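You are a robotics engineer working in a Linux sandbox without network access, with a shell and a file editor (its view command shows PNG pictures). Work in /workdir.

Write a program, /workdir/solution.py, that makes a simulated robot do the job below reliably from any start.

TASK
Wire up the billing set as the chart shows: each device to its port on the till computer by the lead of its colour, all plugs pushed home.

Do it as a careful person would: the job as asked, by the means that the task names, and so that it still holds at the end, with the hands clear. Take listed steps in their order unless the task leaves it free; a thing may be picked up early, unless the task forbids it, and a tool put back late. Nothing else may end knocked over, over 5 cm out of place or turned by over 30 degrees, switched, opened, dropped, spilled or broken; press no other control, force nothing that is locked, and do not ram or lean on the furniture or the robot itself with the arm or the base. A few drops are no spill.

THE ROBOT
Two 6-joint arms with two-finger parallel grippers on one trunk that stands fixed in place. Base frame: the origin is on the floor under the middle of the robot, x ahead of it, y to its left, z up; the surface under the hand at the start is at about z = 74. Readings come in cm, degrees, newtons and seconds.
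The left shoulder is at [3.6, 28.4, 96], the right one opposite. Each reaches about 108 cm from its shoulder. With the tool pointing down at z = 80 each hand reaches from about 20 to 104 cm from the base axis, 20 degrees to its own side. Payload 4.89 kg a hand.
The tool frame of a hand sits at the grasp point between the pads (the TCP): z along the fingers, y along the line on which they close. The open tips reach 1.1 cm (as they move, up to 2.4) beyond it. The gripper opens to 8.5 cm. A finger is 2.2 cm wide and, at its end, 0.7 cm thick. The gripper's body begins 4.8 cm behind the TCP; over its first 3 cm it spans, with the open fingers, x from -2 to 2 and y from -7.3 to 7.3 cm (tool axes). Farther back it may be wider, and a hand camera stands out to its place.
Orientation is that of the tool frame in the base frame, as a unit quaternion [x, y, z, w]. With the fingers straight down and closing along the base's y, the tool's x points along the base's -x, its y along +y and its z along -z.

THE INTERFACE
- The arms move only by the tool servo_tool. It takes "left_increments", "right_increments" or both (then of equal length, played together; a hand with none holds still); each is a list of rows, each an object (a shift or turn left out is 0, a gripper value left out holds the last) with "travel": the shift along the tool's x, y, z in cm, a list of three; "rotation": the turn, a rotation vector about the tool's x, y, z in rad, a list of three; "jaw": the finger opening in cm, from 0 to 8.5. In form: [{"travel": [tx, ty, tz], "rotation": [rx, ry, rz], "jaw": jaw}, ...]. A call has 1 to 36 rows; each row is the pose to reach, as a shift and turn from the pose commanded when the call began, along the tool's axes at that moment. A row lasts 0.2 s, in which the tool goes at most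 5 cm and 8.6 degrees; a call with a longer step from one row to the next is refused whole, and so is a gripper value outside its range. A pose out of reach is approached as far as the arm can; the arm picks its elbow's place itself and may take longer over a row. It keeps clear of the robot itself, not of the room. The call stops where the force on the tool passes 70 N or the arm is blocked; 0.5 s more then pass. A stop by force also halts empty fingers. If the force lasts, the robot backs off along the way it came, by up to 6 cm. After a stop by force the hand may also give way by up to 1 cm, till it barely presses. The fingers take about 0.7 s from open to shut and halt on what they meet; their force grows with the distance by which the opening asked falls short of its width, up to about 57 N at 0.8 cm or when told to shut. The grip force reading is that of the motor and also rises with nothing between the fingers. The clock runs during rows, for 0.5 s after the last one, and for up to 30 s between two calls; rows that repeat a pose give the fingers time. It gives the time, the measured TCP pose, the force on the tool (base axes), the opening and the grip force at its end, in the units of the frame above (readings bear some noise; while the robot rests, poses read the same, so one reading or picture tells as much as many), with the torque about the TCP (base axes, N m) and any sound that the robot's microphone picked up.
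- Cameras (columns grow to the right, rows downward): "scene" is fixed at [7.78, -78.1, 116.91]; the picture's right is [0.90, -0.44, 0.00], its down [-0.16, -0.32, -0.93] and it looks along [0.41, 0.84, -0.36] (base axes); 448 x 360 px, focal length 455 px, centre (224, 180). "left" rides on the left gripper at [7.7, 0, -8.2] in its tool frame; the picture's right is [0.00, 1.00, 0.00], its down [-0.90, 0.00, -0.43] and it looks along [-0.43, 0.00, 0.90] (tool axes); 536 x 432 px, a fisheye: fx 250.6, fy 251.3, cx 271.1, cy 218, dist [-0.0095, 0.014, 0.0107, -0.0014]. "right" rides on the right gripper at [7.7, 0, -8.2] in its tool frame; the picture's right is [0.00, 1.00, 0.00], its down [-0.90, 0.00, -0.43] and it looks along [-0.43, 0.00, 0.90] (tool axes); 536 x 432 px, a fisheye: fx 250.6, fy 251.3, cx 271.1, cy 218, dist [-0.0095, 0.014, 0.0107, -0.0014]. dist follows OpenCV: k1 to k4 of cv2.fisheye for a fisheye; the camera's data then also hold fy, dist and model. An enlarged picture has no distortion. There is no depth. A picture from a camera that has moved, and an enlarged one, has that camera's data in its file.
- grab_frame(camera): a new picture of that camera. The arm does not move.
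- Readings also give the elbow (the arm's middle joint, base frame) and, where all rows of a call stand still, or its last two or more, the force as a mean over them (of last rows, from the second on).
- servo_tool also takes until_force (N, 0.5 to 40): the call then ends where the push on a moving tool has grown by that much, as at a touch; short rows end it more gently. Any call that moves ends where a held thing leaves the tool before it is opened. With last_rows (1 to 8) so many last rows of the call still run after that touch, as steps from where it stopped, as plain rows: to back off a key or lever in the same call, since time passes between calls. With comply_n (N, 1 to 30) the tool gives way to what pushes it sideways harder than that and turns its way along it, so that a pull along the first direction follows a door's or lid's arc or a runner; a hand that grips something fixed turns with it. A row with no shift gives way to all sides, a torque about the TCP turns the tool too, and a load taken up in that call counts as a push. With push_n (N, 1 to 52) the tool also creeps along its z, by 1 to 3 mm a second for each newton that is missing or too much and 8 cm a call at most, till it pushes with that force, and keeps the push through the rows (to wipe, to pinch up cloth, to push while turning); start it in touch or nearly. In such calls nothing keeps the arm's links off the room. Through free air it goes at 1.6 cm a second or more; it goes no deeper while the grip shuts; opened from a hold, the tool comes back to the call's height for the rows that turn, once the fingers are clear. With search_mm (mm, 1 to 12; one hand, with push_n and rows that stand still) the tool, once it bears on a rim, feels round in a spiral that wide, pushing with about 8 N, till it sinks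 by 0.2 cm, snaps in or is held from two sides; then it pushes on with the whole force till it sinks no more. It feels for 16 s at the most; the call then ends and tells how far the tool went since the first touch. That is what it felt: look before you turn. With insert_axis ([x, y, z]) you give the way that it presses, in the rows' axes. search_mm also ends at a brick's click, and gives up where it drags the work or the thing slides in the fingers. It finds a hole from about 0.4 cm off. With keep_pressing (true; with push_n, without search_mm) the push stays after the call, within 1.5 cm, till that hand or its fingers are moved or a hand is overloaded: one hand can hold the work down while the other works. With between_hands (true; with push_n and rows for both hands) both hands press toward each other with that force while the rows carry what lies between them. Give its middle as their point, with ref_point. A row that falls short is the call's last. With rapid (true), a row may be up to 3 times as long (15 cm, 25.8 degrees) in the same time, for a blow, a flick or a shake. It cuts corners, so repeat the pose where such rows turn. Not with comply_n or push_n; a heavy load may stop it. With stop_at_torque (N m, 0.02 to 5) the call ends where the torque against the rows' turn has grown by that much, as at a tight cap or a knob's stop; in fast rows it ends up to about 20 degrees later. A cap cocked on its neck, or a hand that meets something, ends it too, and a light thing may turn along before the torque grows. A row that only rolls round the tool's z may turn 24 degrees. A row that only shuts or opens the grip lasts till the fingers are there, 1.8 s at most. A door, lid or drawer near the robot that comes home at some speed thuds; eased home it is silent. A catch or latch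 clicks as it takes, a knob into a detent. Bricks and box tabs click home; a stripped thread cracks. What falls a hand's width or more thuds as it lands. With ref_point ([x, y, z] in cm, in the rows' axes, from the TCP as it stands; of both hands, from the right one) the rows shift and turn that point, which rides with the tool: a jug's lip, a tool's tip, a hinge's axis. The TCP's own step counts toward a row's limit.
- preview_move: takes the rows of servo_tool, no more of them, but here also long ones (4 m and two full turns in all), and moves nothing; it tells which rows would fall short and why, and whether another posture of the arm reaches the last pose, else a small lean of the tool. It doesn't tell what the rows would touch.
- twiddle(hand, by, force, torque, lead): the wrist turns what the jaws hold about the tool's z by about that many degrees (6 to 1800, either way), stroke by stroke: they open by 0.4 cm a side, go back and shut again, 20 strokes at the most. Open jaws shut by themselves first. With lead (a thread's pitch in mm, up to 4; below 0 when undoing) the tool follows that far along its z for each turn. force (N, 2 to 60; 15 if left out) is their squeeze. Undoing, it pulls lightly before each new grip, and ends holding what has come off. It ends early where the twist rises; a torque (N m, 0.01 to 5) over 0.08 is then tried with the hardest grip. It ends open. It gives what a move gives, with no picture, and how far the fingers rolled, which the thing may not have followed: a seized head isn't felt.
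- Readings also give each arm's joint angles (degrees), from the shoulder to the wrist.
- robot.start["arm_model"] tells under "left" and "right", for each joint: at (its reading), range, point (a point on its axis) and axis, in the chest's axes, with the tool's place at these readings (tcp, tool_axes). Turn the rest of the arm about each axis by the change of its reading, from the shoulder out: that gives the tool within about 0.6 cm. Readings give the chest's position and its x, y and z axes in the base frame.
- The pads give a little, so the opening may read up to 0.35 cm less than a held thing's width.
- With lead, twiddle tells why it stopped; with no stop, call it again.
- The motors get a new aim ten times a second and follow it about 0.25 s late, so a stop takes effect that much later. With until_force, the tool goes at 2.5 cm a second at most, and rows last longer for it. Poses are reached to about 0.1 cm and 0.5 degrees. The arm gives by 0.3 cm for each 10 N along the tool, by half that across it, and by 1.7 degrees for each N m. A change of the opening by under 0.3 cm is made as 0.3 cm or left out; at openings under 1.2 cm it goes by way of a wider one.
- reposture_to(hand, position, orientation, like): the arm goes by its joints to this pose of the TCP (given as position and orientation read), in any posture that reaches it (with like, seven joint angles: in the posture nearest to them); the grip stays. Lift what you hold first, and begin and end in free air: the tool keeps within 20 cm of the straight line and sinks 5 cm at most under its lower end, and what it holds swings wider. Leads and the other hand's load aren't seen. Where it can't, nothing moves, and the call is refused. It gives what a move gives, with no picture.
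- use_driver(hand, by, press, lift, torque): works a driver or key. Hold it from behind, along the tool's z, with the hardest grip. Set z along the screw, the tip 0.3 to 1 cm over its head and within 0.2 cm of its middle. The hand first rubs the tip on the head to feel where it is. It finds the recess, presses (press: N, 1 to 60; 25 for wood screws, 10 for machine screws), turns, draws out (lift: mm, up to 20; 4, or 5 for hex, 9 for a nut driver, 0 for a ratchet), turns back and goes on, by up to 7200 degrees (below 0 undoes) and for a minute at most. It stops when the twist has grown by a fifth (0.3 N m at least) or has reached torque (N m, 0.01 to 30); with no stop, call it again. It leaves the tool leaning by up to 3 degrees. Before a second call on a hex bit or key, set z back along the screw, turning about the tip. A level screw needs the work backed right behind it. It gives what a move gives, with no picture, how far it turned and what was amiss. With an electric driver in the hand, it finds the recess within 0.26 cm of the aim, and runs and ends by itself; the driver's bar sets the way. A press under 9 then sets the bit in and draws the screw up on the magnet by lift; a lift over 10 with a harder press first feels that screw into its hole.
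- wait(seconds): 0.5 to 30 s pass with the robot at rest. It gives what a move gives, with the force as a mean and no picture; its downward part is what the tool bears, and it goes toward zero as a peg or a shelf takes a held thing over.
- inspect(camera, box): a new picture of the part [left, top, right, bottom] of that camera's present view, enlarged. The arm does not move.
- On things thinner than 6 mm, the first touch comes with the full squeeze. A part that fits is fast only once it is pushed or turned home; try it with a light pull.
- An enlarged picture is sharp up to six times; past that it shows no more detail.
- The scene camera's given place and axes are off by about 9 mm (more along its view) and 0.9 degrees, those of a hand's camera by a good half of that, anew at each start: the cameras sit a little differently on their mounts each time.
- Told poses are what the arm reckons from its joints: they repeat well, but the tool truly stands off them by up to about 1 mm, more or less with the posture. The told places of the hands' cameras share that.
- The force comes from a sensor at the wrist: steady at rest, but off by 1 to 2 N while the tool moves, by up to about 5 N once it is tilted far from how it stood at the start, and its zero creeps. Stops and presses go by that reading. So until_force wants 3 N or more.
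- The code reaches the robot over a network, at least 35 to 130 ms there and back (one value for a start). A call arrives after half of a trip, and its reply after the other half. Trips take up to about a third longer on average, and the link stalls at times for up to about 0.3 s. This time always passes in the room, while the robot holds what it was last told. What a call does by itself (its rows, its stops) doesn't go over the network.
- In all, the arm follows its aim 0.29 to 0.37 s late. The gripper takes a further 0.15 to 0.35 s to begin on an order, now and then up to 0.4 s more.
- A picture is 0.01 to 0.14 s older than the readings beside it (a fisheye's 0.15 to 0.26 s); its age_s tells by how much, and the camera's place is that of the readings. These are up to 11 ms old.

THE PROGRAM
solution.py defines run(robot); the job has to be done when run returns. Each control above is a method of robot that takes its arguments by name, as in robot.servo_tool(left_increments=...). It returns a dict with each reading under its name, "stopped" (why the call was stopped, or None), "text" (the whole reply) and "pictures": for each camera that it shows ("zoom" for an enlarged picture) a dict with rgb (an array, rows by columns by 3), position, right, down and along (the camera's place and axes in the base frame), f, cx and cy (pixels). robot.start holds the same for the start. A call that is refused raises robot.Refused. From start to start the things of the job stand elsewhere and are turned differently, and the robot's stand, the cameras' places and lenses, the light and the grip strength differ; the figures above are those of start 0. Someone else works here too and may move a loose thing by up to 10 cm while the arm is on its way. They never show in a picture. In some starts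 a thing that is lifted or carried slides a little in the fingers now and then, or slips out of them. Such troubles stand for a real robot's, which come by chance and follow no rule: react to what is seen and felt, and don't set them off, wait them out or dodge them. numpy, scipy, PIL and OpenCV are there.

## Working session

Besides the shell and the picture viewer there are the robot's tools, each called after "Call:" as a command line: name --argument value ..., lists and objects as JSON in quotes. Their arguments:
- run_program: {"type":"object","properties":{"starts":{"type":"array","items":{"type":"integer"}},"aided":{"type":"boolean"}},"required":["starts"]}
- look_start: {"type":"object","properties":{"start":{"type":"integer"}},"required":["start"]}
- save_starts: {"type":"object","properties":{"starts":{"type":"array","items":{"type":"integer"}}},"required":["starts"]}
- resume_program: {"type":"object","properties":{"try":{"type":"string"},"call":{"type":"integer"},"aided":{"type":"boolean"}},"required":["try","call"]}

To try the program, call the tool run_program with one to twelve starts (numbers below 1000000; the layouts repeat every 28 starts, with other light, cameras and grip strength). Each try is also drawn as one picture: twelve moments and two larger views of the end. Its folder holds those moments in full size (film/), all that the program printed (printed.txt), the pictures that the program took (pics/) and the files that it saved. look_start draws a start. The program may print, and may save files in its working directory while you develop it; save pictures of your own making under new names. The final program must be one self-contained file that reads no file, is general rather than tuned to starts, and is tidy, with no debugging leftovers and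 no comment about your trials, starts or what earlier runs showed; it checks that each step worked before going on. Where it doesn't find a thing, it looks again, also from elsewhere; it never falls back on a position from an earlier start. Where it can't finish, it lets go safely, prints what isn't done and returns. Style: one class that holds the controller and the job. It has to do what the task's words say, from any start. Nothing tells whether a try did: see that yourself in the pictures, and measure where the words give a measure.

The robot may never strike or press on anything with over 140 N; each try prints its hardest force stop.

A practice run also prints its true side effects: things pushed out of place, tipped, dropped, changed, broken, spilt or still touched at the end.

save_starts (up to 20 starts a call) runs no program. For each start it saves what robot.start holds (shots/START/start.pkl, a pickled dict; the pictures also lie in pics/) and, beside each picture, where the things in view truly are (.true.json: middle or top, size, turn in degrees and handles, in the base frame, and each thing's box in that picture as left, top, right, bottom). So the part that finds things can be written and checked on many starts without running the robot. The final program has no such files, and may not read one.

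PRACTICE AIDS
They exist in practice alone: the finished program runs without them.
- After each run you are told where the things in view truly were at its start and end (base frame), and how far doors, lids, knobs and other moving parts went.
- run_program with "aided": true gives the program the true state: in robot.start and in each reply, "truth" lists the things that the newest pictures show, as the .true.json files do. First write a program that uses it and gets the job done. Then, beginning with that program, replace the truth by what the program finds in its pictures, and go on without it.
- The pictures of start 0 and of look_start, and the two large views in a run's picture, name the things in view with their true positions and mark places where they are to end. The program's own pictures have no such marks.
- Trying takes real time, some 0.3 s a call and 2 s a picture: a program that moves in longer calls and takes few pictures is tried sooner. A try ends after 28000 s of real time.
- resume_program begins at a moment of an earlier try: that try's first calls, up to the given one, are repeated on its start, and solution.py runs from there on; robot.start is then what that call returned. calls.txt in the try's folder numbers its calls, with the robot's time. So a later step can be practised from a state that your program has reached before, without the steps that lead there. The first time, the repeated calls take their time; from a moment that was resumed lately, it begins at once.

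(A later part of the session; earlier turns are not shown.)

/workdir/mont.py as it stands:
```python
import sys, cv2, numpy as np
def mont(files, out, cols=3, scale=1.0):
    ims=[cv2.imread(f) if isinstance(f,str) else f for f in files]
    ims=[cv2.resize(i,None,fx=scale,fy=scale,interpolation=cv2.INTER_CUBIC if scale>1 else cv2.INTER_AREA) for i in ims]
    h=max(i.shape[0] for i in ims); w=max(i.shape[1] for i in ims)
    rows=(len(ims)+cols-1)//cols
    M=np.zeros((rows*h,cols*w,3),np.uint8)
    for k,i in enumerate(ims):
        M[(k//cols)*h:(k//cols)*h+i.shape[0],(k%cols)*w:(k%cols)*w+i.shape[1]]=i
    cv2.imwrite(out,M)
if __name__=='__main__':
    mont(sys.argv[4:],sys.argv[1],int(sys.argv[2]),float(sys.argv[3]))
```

Call:
run_program --starts '[186,187,188,189,190,191,192,193,194,195,196,241]'

```text
start 186: the program ran to its end; ended at 492 s after 359 calls; force stops 0; side effects: none; picture: runs/052_start186/film.png
truly, at the start (base frame, cm): blue lead middle [53.1, -2.6, 74.3]; blue plug middle [50.9, 19.3, 74.5], turned 16.0 degrees; blue plug middle [53.8, -24.7, 74.5], turned -176.0 degrees; red lead middle [34.1, -11.4, 74.3]; red plug middle [33.6, 10.7, 74.5], turned 1.0 degrees; red plug middle [34.7, -33.4, 74.5], turned -179.0 degrees; green lead middle [51.0, -11.7, 74.3]; green plug middle [49.9, 10.4, 74.6], turned 6.0 degrees; green plug middle [51.4, -33.8, 74.6], turned -179.0 degrees; yellow lead middle [36.0, 1.2, 74.3]; yellow plug middle [34.3, 23.4, 74.7], turned 4.0 degrees; yellow plug middle [37.7, -21.1, 74.7], turned -176.0 degrees; white lead middle [41.6, -10.5, 74.3]; white plug middle [40.7, 11.7, 74.6], turned 2.0 degrees; white plug middle [42.4, -32.6, 74.6], turned -178.0 degrees; receipt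 printer middle [60.8, 22.4, 79.3], turned -86.0 degrees
truly, at the end (base frame, cm): blue lead middle [45.3, 9.3, 74.9]; blue plug middle [54.7, 23.2, 76.2], turned -87.0 degrees; blue plug middle [55.1, -0.6, 76.1], turned -90.0 degrees; red lead middle [45.3, 9.0, 75.1]; red plug middle [58.1, 10.8, 76.2], turned -91.0 degrees; red plug middle [55.1, 3.4, 76.2], turned -90.0 degrees; green lead middle [47.1, -10.7, 75.0]; green plug middle [55.1, -8.6, 76.2], turned -91.0 degrees; green plug middle [58.1, -19.9, 76.2], turned -92.0 degrees; yellow lead middle [44.4, -21.5, 75.1]; yellow plug middle [55.3, -12.6, 76.2], turned -90.0 degrees; yellow plug middle [56.3, -28.6, 76.2], turned -89.0 degrees; white lead middle [47.2, -20.8, 75.2]; white plug middle [55.1, -4.6, 76.2], turned -90.0 degrees; white plug middle [55.6, -36.4, 76.2], turned -91.0 degrees; back panel middle [46.7, 40.3, 79.4], turned -90.0 degrees

start 187: the program ran to its end; ended at 555 s after 388 calls; force stops 0; side effects: none; picture: runs/052_start187/film.png
truly, at the start (base frame, cm): blue lead middle [46.4, -5.6, 74.3]; blue plug middle [44.1, 16.4, 74.5], turned 6.0 degrees; blue plug middle [48.6, -27.6, 74.5], turned -174.0 degrees; red lead middle [25.7, -9.6, 74.3]; red plug middle [26.9, 12.5, 74.5], turned -3.0 degrees; red plug middle [24.6, -31.6, 74.5], turned 177.0 degrees; green lead middle [42.6, -15.0, 74.3]; green plug middle [43.3, 7.0, 74.6], turned -2.0 degrees; green plug middle [42.0, -37.2, 74.6], turned 178.0 degrees; yellow lead middle [33.9, -6.3, 74.3]; yellow plug middle [36.6, 15.8, 74.7], turned -7.0 degrees; yellow plug middle [31.2, -28.4, 74.7], turned 173.0 degrees; white lead middle [37.0, -16.2, 74.3]; white plug middle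 [36.4, 5.9, 74.6], turned 1.0 degrees; white plug middle [37.5, -38.3, 74.6], turned -179.0 degrees; bar code reader middle [56.8, 6.3, 80.7], turned -93.0 degrees
truly, at the end (base frame, cm): blue lead middle [42.9, 2.5, 75.1]; blue plug middle [49.7, 19.0, 76.2], turned -90.0 degrees; blue plug middle [50.1, -6.0, 76.1], turned -89.0 degrees; red lead middle [40.4, 4.2, 75.0]; red plug middle [53.1, 6.4, 76.2], turned -93.0 degrees; red plug middle [50.1, -1.9, 76.2], turned -90.0 degrees; green lead middle [42.8, -15.4, 75.0]; green plug middle [50.1, -14.0, 76.2], turned -90.0 degrees; green plug middle [53.1, -24.9, 76.2], turned -91.0 degrees; yellow lead middle [39.4, -26.5, 75.0]; yellow plug middle [50.3, -17.9, 76.2], turned -90.0 degrees; yellow plug middle [51.3, -33.4, 76.2], turned -90.0 degrees; white lead middle [43.4, -23.6, 75.1]; white plug middle [50.1, -9.9, 76.2], turned -90.0 degrees; white plug middle [48.9, -41.6, 76.2], turned -88.0 degrees; slotted upright middle [53.5, 30.8, 86.2], turned -90.0 degrees

start 188: the program ran to its end; ended at 519 s after 359 calls; force stops 0; side effects: none; picture: runs/052_start188/film.png
truly, at the start (base frame, cm): blue lead middle [41.1, 4.7, 74.3]; blue plug middle [41.1, 26.8, 74.5], turned 0.0 degrees; blue plug middle [41.0, -17.4, 74.5], turned 180.0 degrees; red lead middle [26.7, -2.9, 74.3]; red plug middle [23.2, 18.8, 74.5], turned 20.0 degrees; red plug middle [26.6, -24.8, 74.5], turned 177.0 degrees; green lead middle [46.5, -5.7, 74.3]; green plug middle [48.0, 16.3, 74.6], turned -4.0 degrees; green plug middle [45.2, -27.8, 74.6], turned 176.0 degrees; yellow lead middle [30.3, 6.6, 74.3]; yellow plug middle [29.2, 28.8, 74.7], turned 2.0 degrees; yellow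 plug middle [30.9, -15.7, 74.7], turned -178.0 degrees; white lead middle [36.1, -3.5, 74.3]; white plug middle [34.6, 18.6, 74.6], turned 4.0 degrees; white plug middle [37.5, -25.6, 74.6], turned -176.0 degrees; slotted upright middle [53.5, 40.8, 86.2], turned -90.0 degrees
truly, at the end (base frame, cm): blue lead middle [39.7, 16.4, 74.9]; blue plug middle [49.8, 28.2, 76.2], turned -91.0 degrees; blue plug middle [50.1, 4.3, 76.2], turned -90.0 degrees; red lead middle [40.3, 13.8, 75.1]; red plug middle [53.1, 15.8, 76.2], turned -91.0 degrees; red plug middle [50.1, 8.2, 76.2], turned -90.0 degrees; green lead middle [40.3, -10.2, 74.8]; green plug middle [50.1, -3.8, 76.2], turned -90.0 degrees; green plug middle [53.1, -14.9, 76.2], turned -90.0 degrees; yellow lead middle [39.3, -16.5, 75.1]; yellow plug middle [50.3, -7.8, 76.2], turned -90.0 degrees; yellow plug middle [51.3, -23.4, 76.2], turned -90.0 degrees; white lead middle [42.1, -15.9, 75.2]; white plug middle [50.1, 0.2, 76.2], turned -89.0 degrees; white plug middle [50.5, -31.4, 76.2], turned -88.0 degrees; slotted upright middle [53.5, 40.8, 86.2], turned -90.0 degrees

start 189: the program ran to its end; ended at 406 s after 317 calls; force stops 0; side effects: none; picture: runs/052_start189/film.png
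truly, at the start (base frame, cm): blue lead middle [49.2, 9.6, 74.3]; blue plug middle [48.5, 31.7, 74.5], turned 2.0 degrees; blue plug middle [48.9, -12.5, 74.5], turned 177.0 degrees; red lead middle [35.2, 8.1, 74.3]; red plug middle [35.9, 30.2, 74.5], turned -2.0 degrees; red plug middle [34.6, -13.9, 74.5], turned 178.0 degrees; green lead middle [52.7, 2.7, 74.3]; green plug middle [54.1, 24.7, 74.6], turned -5.0 degrees; green plug middle [50.5, -19.3, 74.6], turned 165.0 degrees; yellow lead middle [41.2, 12.6, 74.3]; yellow plug middle [41.2, 34.9, 74.7], turned 0.0 degrees; yellow plug middle [41.3, -9.7, 74.7], turned -180.0 degrees; white lead middle [43.0, 1.1, 74.3]; white plug middle [43.4, 23.3, 74.6], turned -1.0 degrees; white plug middle [42.5, -21.0, 74.6], turned 179.0 degrees; price display middle [69.2, -9.9, 83.0], turned -90.0 degrees
truly, at the end (base frame, cm): blue lead middle [50.3, 20.1, 74.9]; blue plug middle [59.8, 33.7, 76.2], turned -90.0 degrees; blue plug middle [60.1, 9.2, 76.2], turned -90.0 degrees; red lead middle [49.2, 18.5, 75.1]; red plug middle [61.0, 21.3, 76.2], turned -90.0 degrees; red plug middle [60.1, 13.2, 76.2], turned -90.0 degrees; green lead middle [52.4, -0.4, 75.0]; green plug middle [60.1, 1.2, 76.2], turned -91.0 degrees; green plug middle [63.1, -9.9, 76.2], turned -91.0 degrees; yellow lead middle [49.4, -11.5, 75.0]; yellow plug middle [60.3, -2.8, 76.2], turned -90.0 degrees; yellow plug middle [61.3, -18.4, 76.2], turned -90.0 degrees; white lead middle [52.1, -10.7, 75.1]; white plug middle [60.1, 5.2, 76.2], turned -89.0 degrees; white plug middle [60.6, -26.4, 76.2], turned -91.0 degrees; price fence middle [38.0, 50.3, 76.1], turned -90.0 degrees

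start 190: the program ran to its end; ended at 454 s after 337 calls; force stops 0; side effects: none; picture: runs/052_start190/film.png
truly, at the start (base frame, cm): blue lead middle [52.7, 0.1, 74.3]; blue plug middle [49.4, 21.9, 74.5], turned 9.0 degrees; blue plug middle [56.0, -21.7, 74.5], turned -171.0 degrees; red lead middle [36.9, -12.7, 74.3]; red plug middle [35.0, 9.3, 74.5], turned 5.0 degrees; red plug middle [38.9, -34.7, 74.5], turned -175.0 degrees; green lead middle [52.1, -11.6, 74.3]; green plug middle [52.5, 10.4, 74.6], turned 0.0 degrees; green plug middle [51.9, -33.7, 74.6], turned 179.0 degrees; yellow lead middle [41.4, 2.0, 74.3]; yellow plug middle [39.7, 24.2, 74.7], turned 4.0 degrees; yellow plug middle [43.0, -20.2, 74.7], turned -176.0 degrees; white lead middle [45.4, -8.4, 74.3]; white plug middle [43.5, 13.7, 74.6], turned 5.0 degrees; white plug middle [47.2, -30.4, 74.6], turned -175.0 degrees; receipt printer middle [63.9, 21.3, 79.3], turned -92.0 degrees
truly, at the end (base frame, cm): blue lead middle [52.0, 7.8, 74.8]; blue plug middle [58.9, 23.2, 76.2], turned -92.0 degrees; blue plug middle [60.1, -0.7, 76.2], turned -89.0 degrees; red lead middle [50.4, 9.0, 75.0]; red plug middle [63.1, 10.8, 76.2], turned -91.0 degrees; red plug middle [60.1, 3.3, 76.2], turned -90.0 degrees; green lead middle [51.1, -12.3, 74.9]; green plug middle [60.1, -8.7, 76.2], turned -91.0 degrees; green plug middle [63.1, -19.9, 76.2], turned -89.0 degrees; yellow lead middle [49.4, -21.4, 75.1]; yellow plug middle [60.3, -12.7, 76.2], turned -90.0 degrees; yellow plug middle [61.3, -28.4, 76.2], turned -89.0 degrees; white lead middle [53.5, -18.6, 75.4]; white plug middle [60.1, -4.7, 76.2], turned -91.0 degrees; white plug middle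 [60.6, -36.3, 76.2], turned -93.0 degrees; price fence middle [38.0, 40.3, 76.1], turned -90.0 degrees

start 191: the program ran to its end; ended at 524 s after 364 calls; force stops 0; side effects: none; picture: runs/052_start191/film.png
truly, at the start (base frame, cm): blue lead middle [45.5, 8.2, 74.3]; blue plug middle [44.2, 30.3, 74.5], turned 3.0 degrees; blue plug middle [46.9, -13.9, 74.5], turned -177.0 degrees; red lead middle [29.8, -3.7, 74.3]; red plug middle [27.8, 18.4, 74.5], turned 5.0 degrees; red plug middle [31.9, -25.6, 74.5], turned -175.0 degrees; green lead middle [44.1, -5.4, 74.3]; green plug middle [47.4, 16.4, 74.6], turned -15.0 degrees; green plug middle [43.3, -27.5, 74.6], turned 180.0 degrees; yellow lead middle [35.2, 4.4, 74.3]; yellow plug middle [37.6, 26.6, 74.7], turned -6.0 degrees; yellow plug middle [32.8, -17.7, 74.7], turned 174.0 degrees; white lead middle [37.4, -5.8, 74.3]; white plug middle [37.8, 16.4, 74.6], turned -3.0 degrees; white plug middle [37.9, -27.9, 74.6], turned -178.0 degrees; price display middle [59.2, -14.9, 83.0], turned -90.0 degrees
truly, at the end (base frame, cm): blue lead middle [44.1, 11.2, 75.7]; blue plug middle [49.5, 28.3, 76.2], turned -85.0 degrees; blue plug middle [50.1, 4.3, 76.2], turned -90.0 degrees; red lead middle [40.3, 13.6, 75.2]; red plug middle [53.1, 15.8, 76.2], turned -90.0 degrees; red plug middle [50.1, 8.3, 76.2], turned -90.0 degrees; green lead middle [40.4, -10.8, 74.9]; green plug middle [50.1, -3.7, 76.2], turned -91.0 degrees; green plug middle [53.1, -14.9, 76.2], turned -90.0 degrees; yellow lead middle [39.4, -16.1, 75.0]; yellow plug middle [50.3, -7.8, 76.2], turned -90.0 degrees; yellow plug middle [51.3, -23.4, 76.2], turned -90.0 degrees; white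 lead middle [42.4, -15.7, 75.5]; white plug middle [50.1, 0.3, 76.2], turned -90.0 degrees; white plug middle [50.6, -32.0, 76.2], turned -92.0 degrees; slotted upright middle [53.5, 40.8, 86.2], turned -90.0 degrees

start 192: the program ran to its end; ended at 517 s after 376 calls; force stops 0; side effects: none; picture: runs/052_start192/film.png
truly, at the start (base frame, cm): blue lead middle [47.4, 17.1, 74.3]; blue plug middle [44.2, 39.0, 74.5], turned 8.0 degrees; blue plug middle [50.6, -4.8, 74.5], turned -172.0 degrees; red lead middle [32.8, 5.3, 74.3]; red plug middle [36.5, 26.9, 74.6], turned -20.0 degrees; red plug middle [31.8, -16.8, 74.5], turned 178.0 degrees; green lead middle [51.7, 9.9, 74.3]; green plug middle [50.3, 31.9, 74.6], turned 4.0 degrees; green plug middle [53.1, -12.2, 74.6], turned -176.0 degrees; yellow lead middle [34.3, 14.4, 74.3]; yellow plug middle [31.7, 36.5, 74.7], turned 4.0 degrees; yellow plug middle [37.0, -7.7, 74.7], turned -173.0 degrees; white lead middle [39.8, 7.6, 74.3]; white plug middle [39.5, 29.8, 74.6], turned 1.0 degrees; white plug middle [40.1, -14.5, 74.6], turned -179.0 degrees; slotted upright middle [58.5, 50.8, 86.2], turned -90.0 degrees
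truly, at the end (base frame, cm): blue lead middle [48.1, 22.6, 74.9]; blue plug middle [54.8, 38.2, 76.2], turned -90.0 degrees; blue plug middle [55.1, 14.5, 76.2], turned -89.0 degrees; red lead middle [45.4, 24.1, 75.0]; red plug middle [58.1, 25.8, 76.2], turned -91.0 degrees; red plug middle [55.1, 18.5, 76.2], turned -89.0 degrees; green lead middle [46.0, 2.4, 74.9]; green plug middle [55.1, 6.5, 76.2], turned -91.0 degrees; green plug middle [58.1, -4.9, 76.2], turned -88.0 degrees; yellow lead middle [44.4, -6.3, 75.1]; yellow plug middle [55.3, 2.5, 76.2], turned -89.0 degrees; yellow plug middle [56.3, -13.4, 76.2], turned -90.0 degrees; white lead middle [48.2, -4.0, 75.3]; white plug middle [55.1, 10.6, 76.2], turned -92.0 degrees; white plug middle [55.6, -21.3, 76.2], turned -92.0 degrees; back panel middle [46.7, 55.3, 79.4], turned -90.0 degrees

start 193: the program ran to its end; ended at 478 s after 378 calls; force stops 0; side effects: none; picture: runs/052_start193/film.png
truly, at the start (base frame, cm): blue lead middle [38.7, -2.8, 74.3]; blue plug middle [38.9, 19.3, 74.5], turned 0.0 degrees; blue plug middle [38.5, -24.9, 74.5], turned 180.0 degrees; red lead middle [29.1, -7.3, 74.3]; red plug middle [27.1, 14.7, 74.5], turned 5.0 degrees; red plug middle [31.2, -29.3, 74.5], turned -175.0 degrees; green lead middle [44.2, -5.9, 74.3]; green plug middle [45.4, 16.1, 74.6], turned -3.0 degrees; green plug middle [43.1, -28.0, 74.6], turned 177.0 degrees; yellow lead middle [30.5, 1.2, 74.3]; yellow plug middle [28.5, 23.4, 74.7], turned 5.0 degrees; yellow plug middle [32.5, -21.0, 74.7], turned -175.0 degrees; white lead middle [35.4, -5.5, 74.3]; white plug middle [35.4, 16.6, 74.6], turned 0.0 degrees; white plug middle [35.4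, -27.6, 74.6], turned 180.0 degrees; bar code reader middle [59.2, 15.8, 80.7], turned -90.0 degrees
truly, at the end (base frame, cm): blue lead middle [43.0, 11.2, 75.6]; blue plug middle [47.6, 28.4, 76.2], turned -85.0 degrees; blue plug middle [50.1, 4.2, 76.2], turned -89.0 degrees; red lead middle [40.2, 13.7, 75.2]; red plug middle [53.1, 15.9, 76.2], turned -93.0 degrees; red plug middle [50.1, 8.2, 76.2], turned -90.0 degrees; green lead middle [40.4, -10.7, 74.9]; green plug middle [50.1, -3.8, 76.2], turned -90.0 degrees; green plug middle [53.1, -14.9, 76.2], turned -89.0 degrees; yellow lead middle [39.4, -16.1, 75.0]; yellow plug middle [50.3, -7.8, 76.2], turned -90.0 degrees; yellow plug middle [51.3, -23.4, 76.2], turned -90.0 degrees; white lead middle [41.3, -14.9, 75.3]; white plug middle [50.1, 0.2, 76.2], turned -90.0 degrees; white plug middle [48.3, -31.8, 76.2], turned -94.0 degrees; slotted upright middle [53.5, 40.8, 86.2], turned -90.0 degrees

start 194: the program ran to its end; ended at 441 s after 338 calls; force stops 0; side effects: none; picture: runs/052_start194/film.png
truly, at the start (base frame, cm): blue lead middle [43.9, 4.7, 74.3]; blue plug middle [45.8, 26.6, 74.5], turned -13.0 degrees; blue plug middle [42.6, -17.4, 74.5], turned 176.0 degrees; red lead middle [31.1, -7.0, 74.3]; red plug middle [32.6, 15.0, 74.5], turned -4.0 degrees; red plug middle [29.7, -29.1, 74.5], turned 176.0 degrees; green lead middle [45.2, -1.9, 74.3]; green plug middle [46.7, 20.2, 74.6], turned -5.0 degrees; green plug middle [43.9, -23.9, 74.6], turned 177.0 degrees; yellow lead middle [36.9, 5.5, 74.3]; yellow plug middle [40.0, 27.6, 74.7], turned -8.0 degrees; yellow plug middle [33.8, -16.6, 74.7], turned 172.0 degrees; white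 lead middle [39.5, -4.1, 74.3]; white plug middle [41.0, 18.0, 74.6], turned -4.0 degrees; white plug middle [38.0, -26.1, 74.6], turned 176.0 degrees; bar code reader middle [63.2, 16.1, 80.7], turned -88.0 degrees
truly, at the end (base frame, cm): blue lead middle [45.1, 15.2, 74.9]; blue plug middle [54.8, 28.3, 76.2], turned -90.0 degrees; blue plug middle [55.0, 4.0, 76.2], turned -87.0 degrees; red lead middle [45.3, 13.8, 75.2]; red plug middle [58.1, 16.0, 76.2], turned -90.0 degrees; red plug middle [55.1, 8.1, 76.2], turned -90.0 degrees; green lead middle [47.6, -5.3, 75.0]; green plug middle [55.1, -3.8, 76.2], turned -91.0 degrees; green plug middle [58.1, -14.8, 76.2], turned -91.0 degrees; yellow lead middle [44.4, -16.6, 75.0]; yellow plug middle [55.3, -7.9, 76.2], turned -90.0 degrees; yellow plug middle [56.3, -23.4, 76.2], turned -90.0 degrees; white lead middle [47.2, -16.1, 75.2]; white plug middle [55.1, 0.1, 76.2], turned -90.0 degrees; white plug middle [55.6, -31.4, 76.2], turned -91.0 degrees; back panel middle [46.7, 45.3, 79.4], turned -90.0 degrees

start 195: the program ran to its end; ended at 485 s after 352 calls; force stops 0; side effects: none; picture: runs/052_start195/film.png
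truly, at the start (base frame, cm): blue lead middle [45.2, 9.8, 74.3]; blue plug middle [47.5, 31.8, 74.5], turned -6.0 degrees; blue plug middle [43.0, -12.2, 74.5], turned 174.0 degrees; red lead middle [36.2, 7.8, 74.4]; red plug middle [39.8, 29.6, 74.5], turned -6.0 degrees; red plug middle [31.7, -13.7, 74.5], turned 169.0 degrees; green lead middle [50.8, 6.0, 74.3]; green plug middle [51.3, 28.1, 74.6], turned -1.0 degrees; green plug middle [50.5, -16.1, 74.6], turned 179.0 degrees; yellow lead middle [35.9, -0.7, 74.3]; yellow plug middle [36.4, 21.6, 74.7], turned -5.0 degrees; yellow plug middle [35.5, -22.9, 74.7], turned 179.0 degrees; white lead middle [41.0, -3.0, 74.3]; white plug middle [40.3, 19.1, 74.6], turned 2.0 degrees; white plug middle [41.7, -25.1, 74.6], turned -178.0 degrees; slotted upright middle [58.5, 45.8, 86.2], turned -90.0 degrees
truly, at the end (base frame, cm): blue lead middle [45.3, 20.4, 74.8]; blue plug middle [54.8, 33.3, 76.2], turned -90.0 degrees; blue plug middle [55.1, 9.2, 76.2], turned -90.0 degrees; red lead middle [45.2, 18.2, 75.0]; red plug middle [58.1, 20.8, 76.2], turned -90.0 degrees; red plug middle [55.1, 13.2, 76.2], turned -89.0 degrees; green lead middle [47.6, 0.1, 74.9]; green plug middle [55.1, 1.2, 76.2], turned -91.0 degrees; green plug middle [58.1, -9.9, 76.2], turned -90.0 degrees; yellow lead middle [44.4, -11.5, 75.0]; yellow plug middle [55.3, -2.8, 76.2], turned -90.0 degrees; yellow plug middle [56.3, -18.5, 76.2], turned -90.0 degrees; white lead middle [47.1, -10.7, 75.0]; white plug middle [55.1, 5.2, 76.2], turned -90.0 degrees; white plug middle [55.6, -26.4, 76.2], turned -91.0 degrees; back panel middle [46.7, 50.3, 79.4], turned -90.0 degrees

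start 196: the program ran to its end; ended at 450 s after 343 calls; force stops 0; side effects: none; picture: runs/052_start196/film.png
truly, at the start (base frame, cm): blue lead middle [42.8, 2.9, 74.3]; blue plug middle [37.6, 24.1, 74.5], turned 5.0 degrees; blue plug middle [48.9, -18.2, 74.5], turned -166.0 degrees; red lead middle [26.8, -5.5, 74.3]; red plug middle [27.2, 16.6, 74.5], turned -1.0 degrees; red plug middle [26.6, -27.6, 74.5], turned 179.0 degrees; green lead middle [39.9, -1.7, 74.4]; green plug middle [45.4, 19.6, 74.6], turned -15.0 degrees; green plug middle [39.6, -23.1, 74.6], turned -164.0 degrees; yellow lead middle [31.8, -3.5, 74.3]; yellow plug middle [31.6, 18.8, 74.7], turned 1.0 degrees; yellow plug middle [32.0, -25.8, 74.7], turned -179.0 degrees; white lead middle [37.0, -7.2, 74.3]; white plug middle [37.2, 14.9, 74.6], turned -1.0 degrees; white plug middle [36.8, -29.3, 74.6], turned 179.0 degrees; price display middle [59.2, -14.9, 83.0], turned -90.0 degrees
truly, at the end (base frame, cm): blue lead middle [43.4, 11.0, 75.6]; blue plug middle [49.1, 28.2, 76.2], turned -84.0 degrees; blue plug middle [50.0, 4.0, 76.1], turned -86.0 degrees; red lead middle [40.3, 13.6, 75.2]; red plug middle [53.1, 15.8, 76.2], turned -92.0 degrees; red plug middle [50.1, 8.2, 76.2], turned -90.0 degrees; green lead middle [40.4, -10.8, 74.9]; green plug middle [50.1, -3.8, 76.2], turned -90.0 degrees; green plug middle [53.1, -14.9, 76.2], turned -89.0 degrees; yellow lead middle [39.3, -16.4, 75.1]; yellow plug middle [50.3, -7.8, 76.2], turned -90.0 degrees; yellow plug middle [51.3, -23.4, 76.2], turned -90.0 degrees; white lead middle [42.1, -14.9, 75.2]; white plug middle [50.1, 0.2, 76.2], turned -90.0 degrees; white plug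 middle [50.6, -31.0, 76.2], turned -91.0 degrees; slotted upright middle [53.5, 40.8, 86.2], turned -90.0 degrees

start 241: the program ran to its end; ended at 622 s after 402 calls; force stops 0; side effects: none; picture: runs/052_start241/film.png
truly, at the start (base frame, cm): blue lead middle [52.6, 11.7, 74.3]; blue plug middle [52.5, 33.8, 74.5], turned 0.0 degrees; blue plug middle [52.7, -10.4, 74.5], turned -180.0 degrees; red lead middle [32.3, 7.8, 74.3]; red plug middle [34.4, 29.8, 74.6], turned -10.0 degrees; red plug middle [31.6, -14.3, 74.5], turned 177.0 degrees; green lead middle [46.6, 2.7, 74.3]; green plug middle [49.1, 24.6, 74.6], turned -7.0 degrees; green plug middle [44.2, -19.2, 74.6], turned 176.0 degrees; yellow lead middle [33.4, 15.9, 74.3]; yellow plug middle [32.6, 38.2, 74.7], turned 1.0 degrees; yellow plug middle [33.9, -6.4, 74.7], turned -179.0 degrees; white lead middle [43.9, 11.2, 74.4]; white plug middle [41.5, 33.2, 74.6], turned 6.0 degrees; white plug middle [46.3, -10.7, 74.7], turned -175.0 degrees; slotted upright middle [58.5, 50.8, 86.2], turned -90.0 degrees
truly, at the end (base frame, cm): blue lead middle [48.9, 22.1, 75.0]; blue plug middle [54.8, 38.5, 76.2], turned -89.0 degrees; blue plug middle [55.1, 14.2, 76.2], turned -90.0 degrees; red lead middle [45.4, 23.9, 75.0]; red plug middle [58.1, 25.8, 76.2], turned -91.0 degrees; red plug middle [55.1, 18.2, 76.2], turned -89.0 degrees; green lead middle [45.3, -0.3, 75.0]; green plug middle [55.1, 6.2, 76.2], turned -91.0 degrees; green plug middle [58.1, -4.9, 76.2], turned -89.0 degrees; yellow lead middle [44.3, -6.5, 75.1]; yellow plug middle [55.3, 2.1, 76.2], turned -90.0 degrees; yellow plug middle [56.3, -13.4, 76.2], turned -90.0 degrees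; white lead middle [47.3, -4.4, 75.0]; white plug middle [55.1, 10.2, 76.2], turned -91.0 degrees; white plug middle [54.6, -21.2, 76.2], turned -91.0 degrees; back panel middle [46.7, 55.3, 79.4], turned -90.0 degrees
```

```bash
cd /workdir; md5sum solution.py final_v12.py; for d in runs/052_*; do echo "$d: $(cat $d/printed.txt | wc -c) $(grep -ciE 'thud' $d/calls.txt)"; done; cat fc.py; python3 fc.py 0.55 052_start196
```

```text
7f8fbed1cfcd36dcdd5ee72b4ca9cd76  solution.py
7f8fbed1cfcd36dcdd5ee72b4ca9cd76  final_v12.py
runs/052_start186: 0 0
runs/052_start187: 0 0
runs/052_start188: 0 0
runs/052_start189: 0 0
runs/052_start190: 0 0
runs/052_start191: 0 0
runs/052_start192: 0 0
runs/052_start193: 0 0
runs/052_start194: 0 0
runs/052_start195: 0 0
runs/052_start196: 0 0
runs/052_start241: 0 0
import glob,sys,cv2,numpy as np
from mont import mont
ims=[]
for r in sys.argv[2:]:
    F=sorted(glob.glob(f'runs/{r}/pics/*_zoom.png'),key=lambda f:int(f.split('/')[-1].split('_')[0]))[-10:]
    for f in F:
        im=cv2.imread(f)[::-1,::-1]; h=im.shape[0]; im=im[h//5:h-h//5,h//5:h-h//5]
        im=cv2.resize((255*(im/255)**.7).astype(np.uint8),(300,300)); cv2.putText(im,r[-3:],(5,25),0,.8,(0,0,255),2); ims.append(im)
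mont(ims,'view/a.png',10 if len(ims)>20 else 5,float(sys.argv[1]))
```

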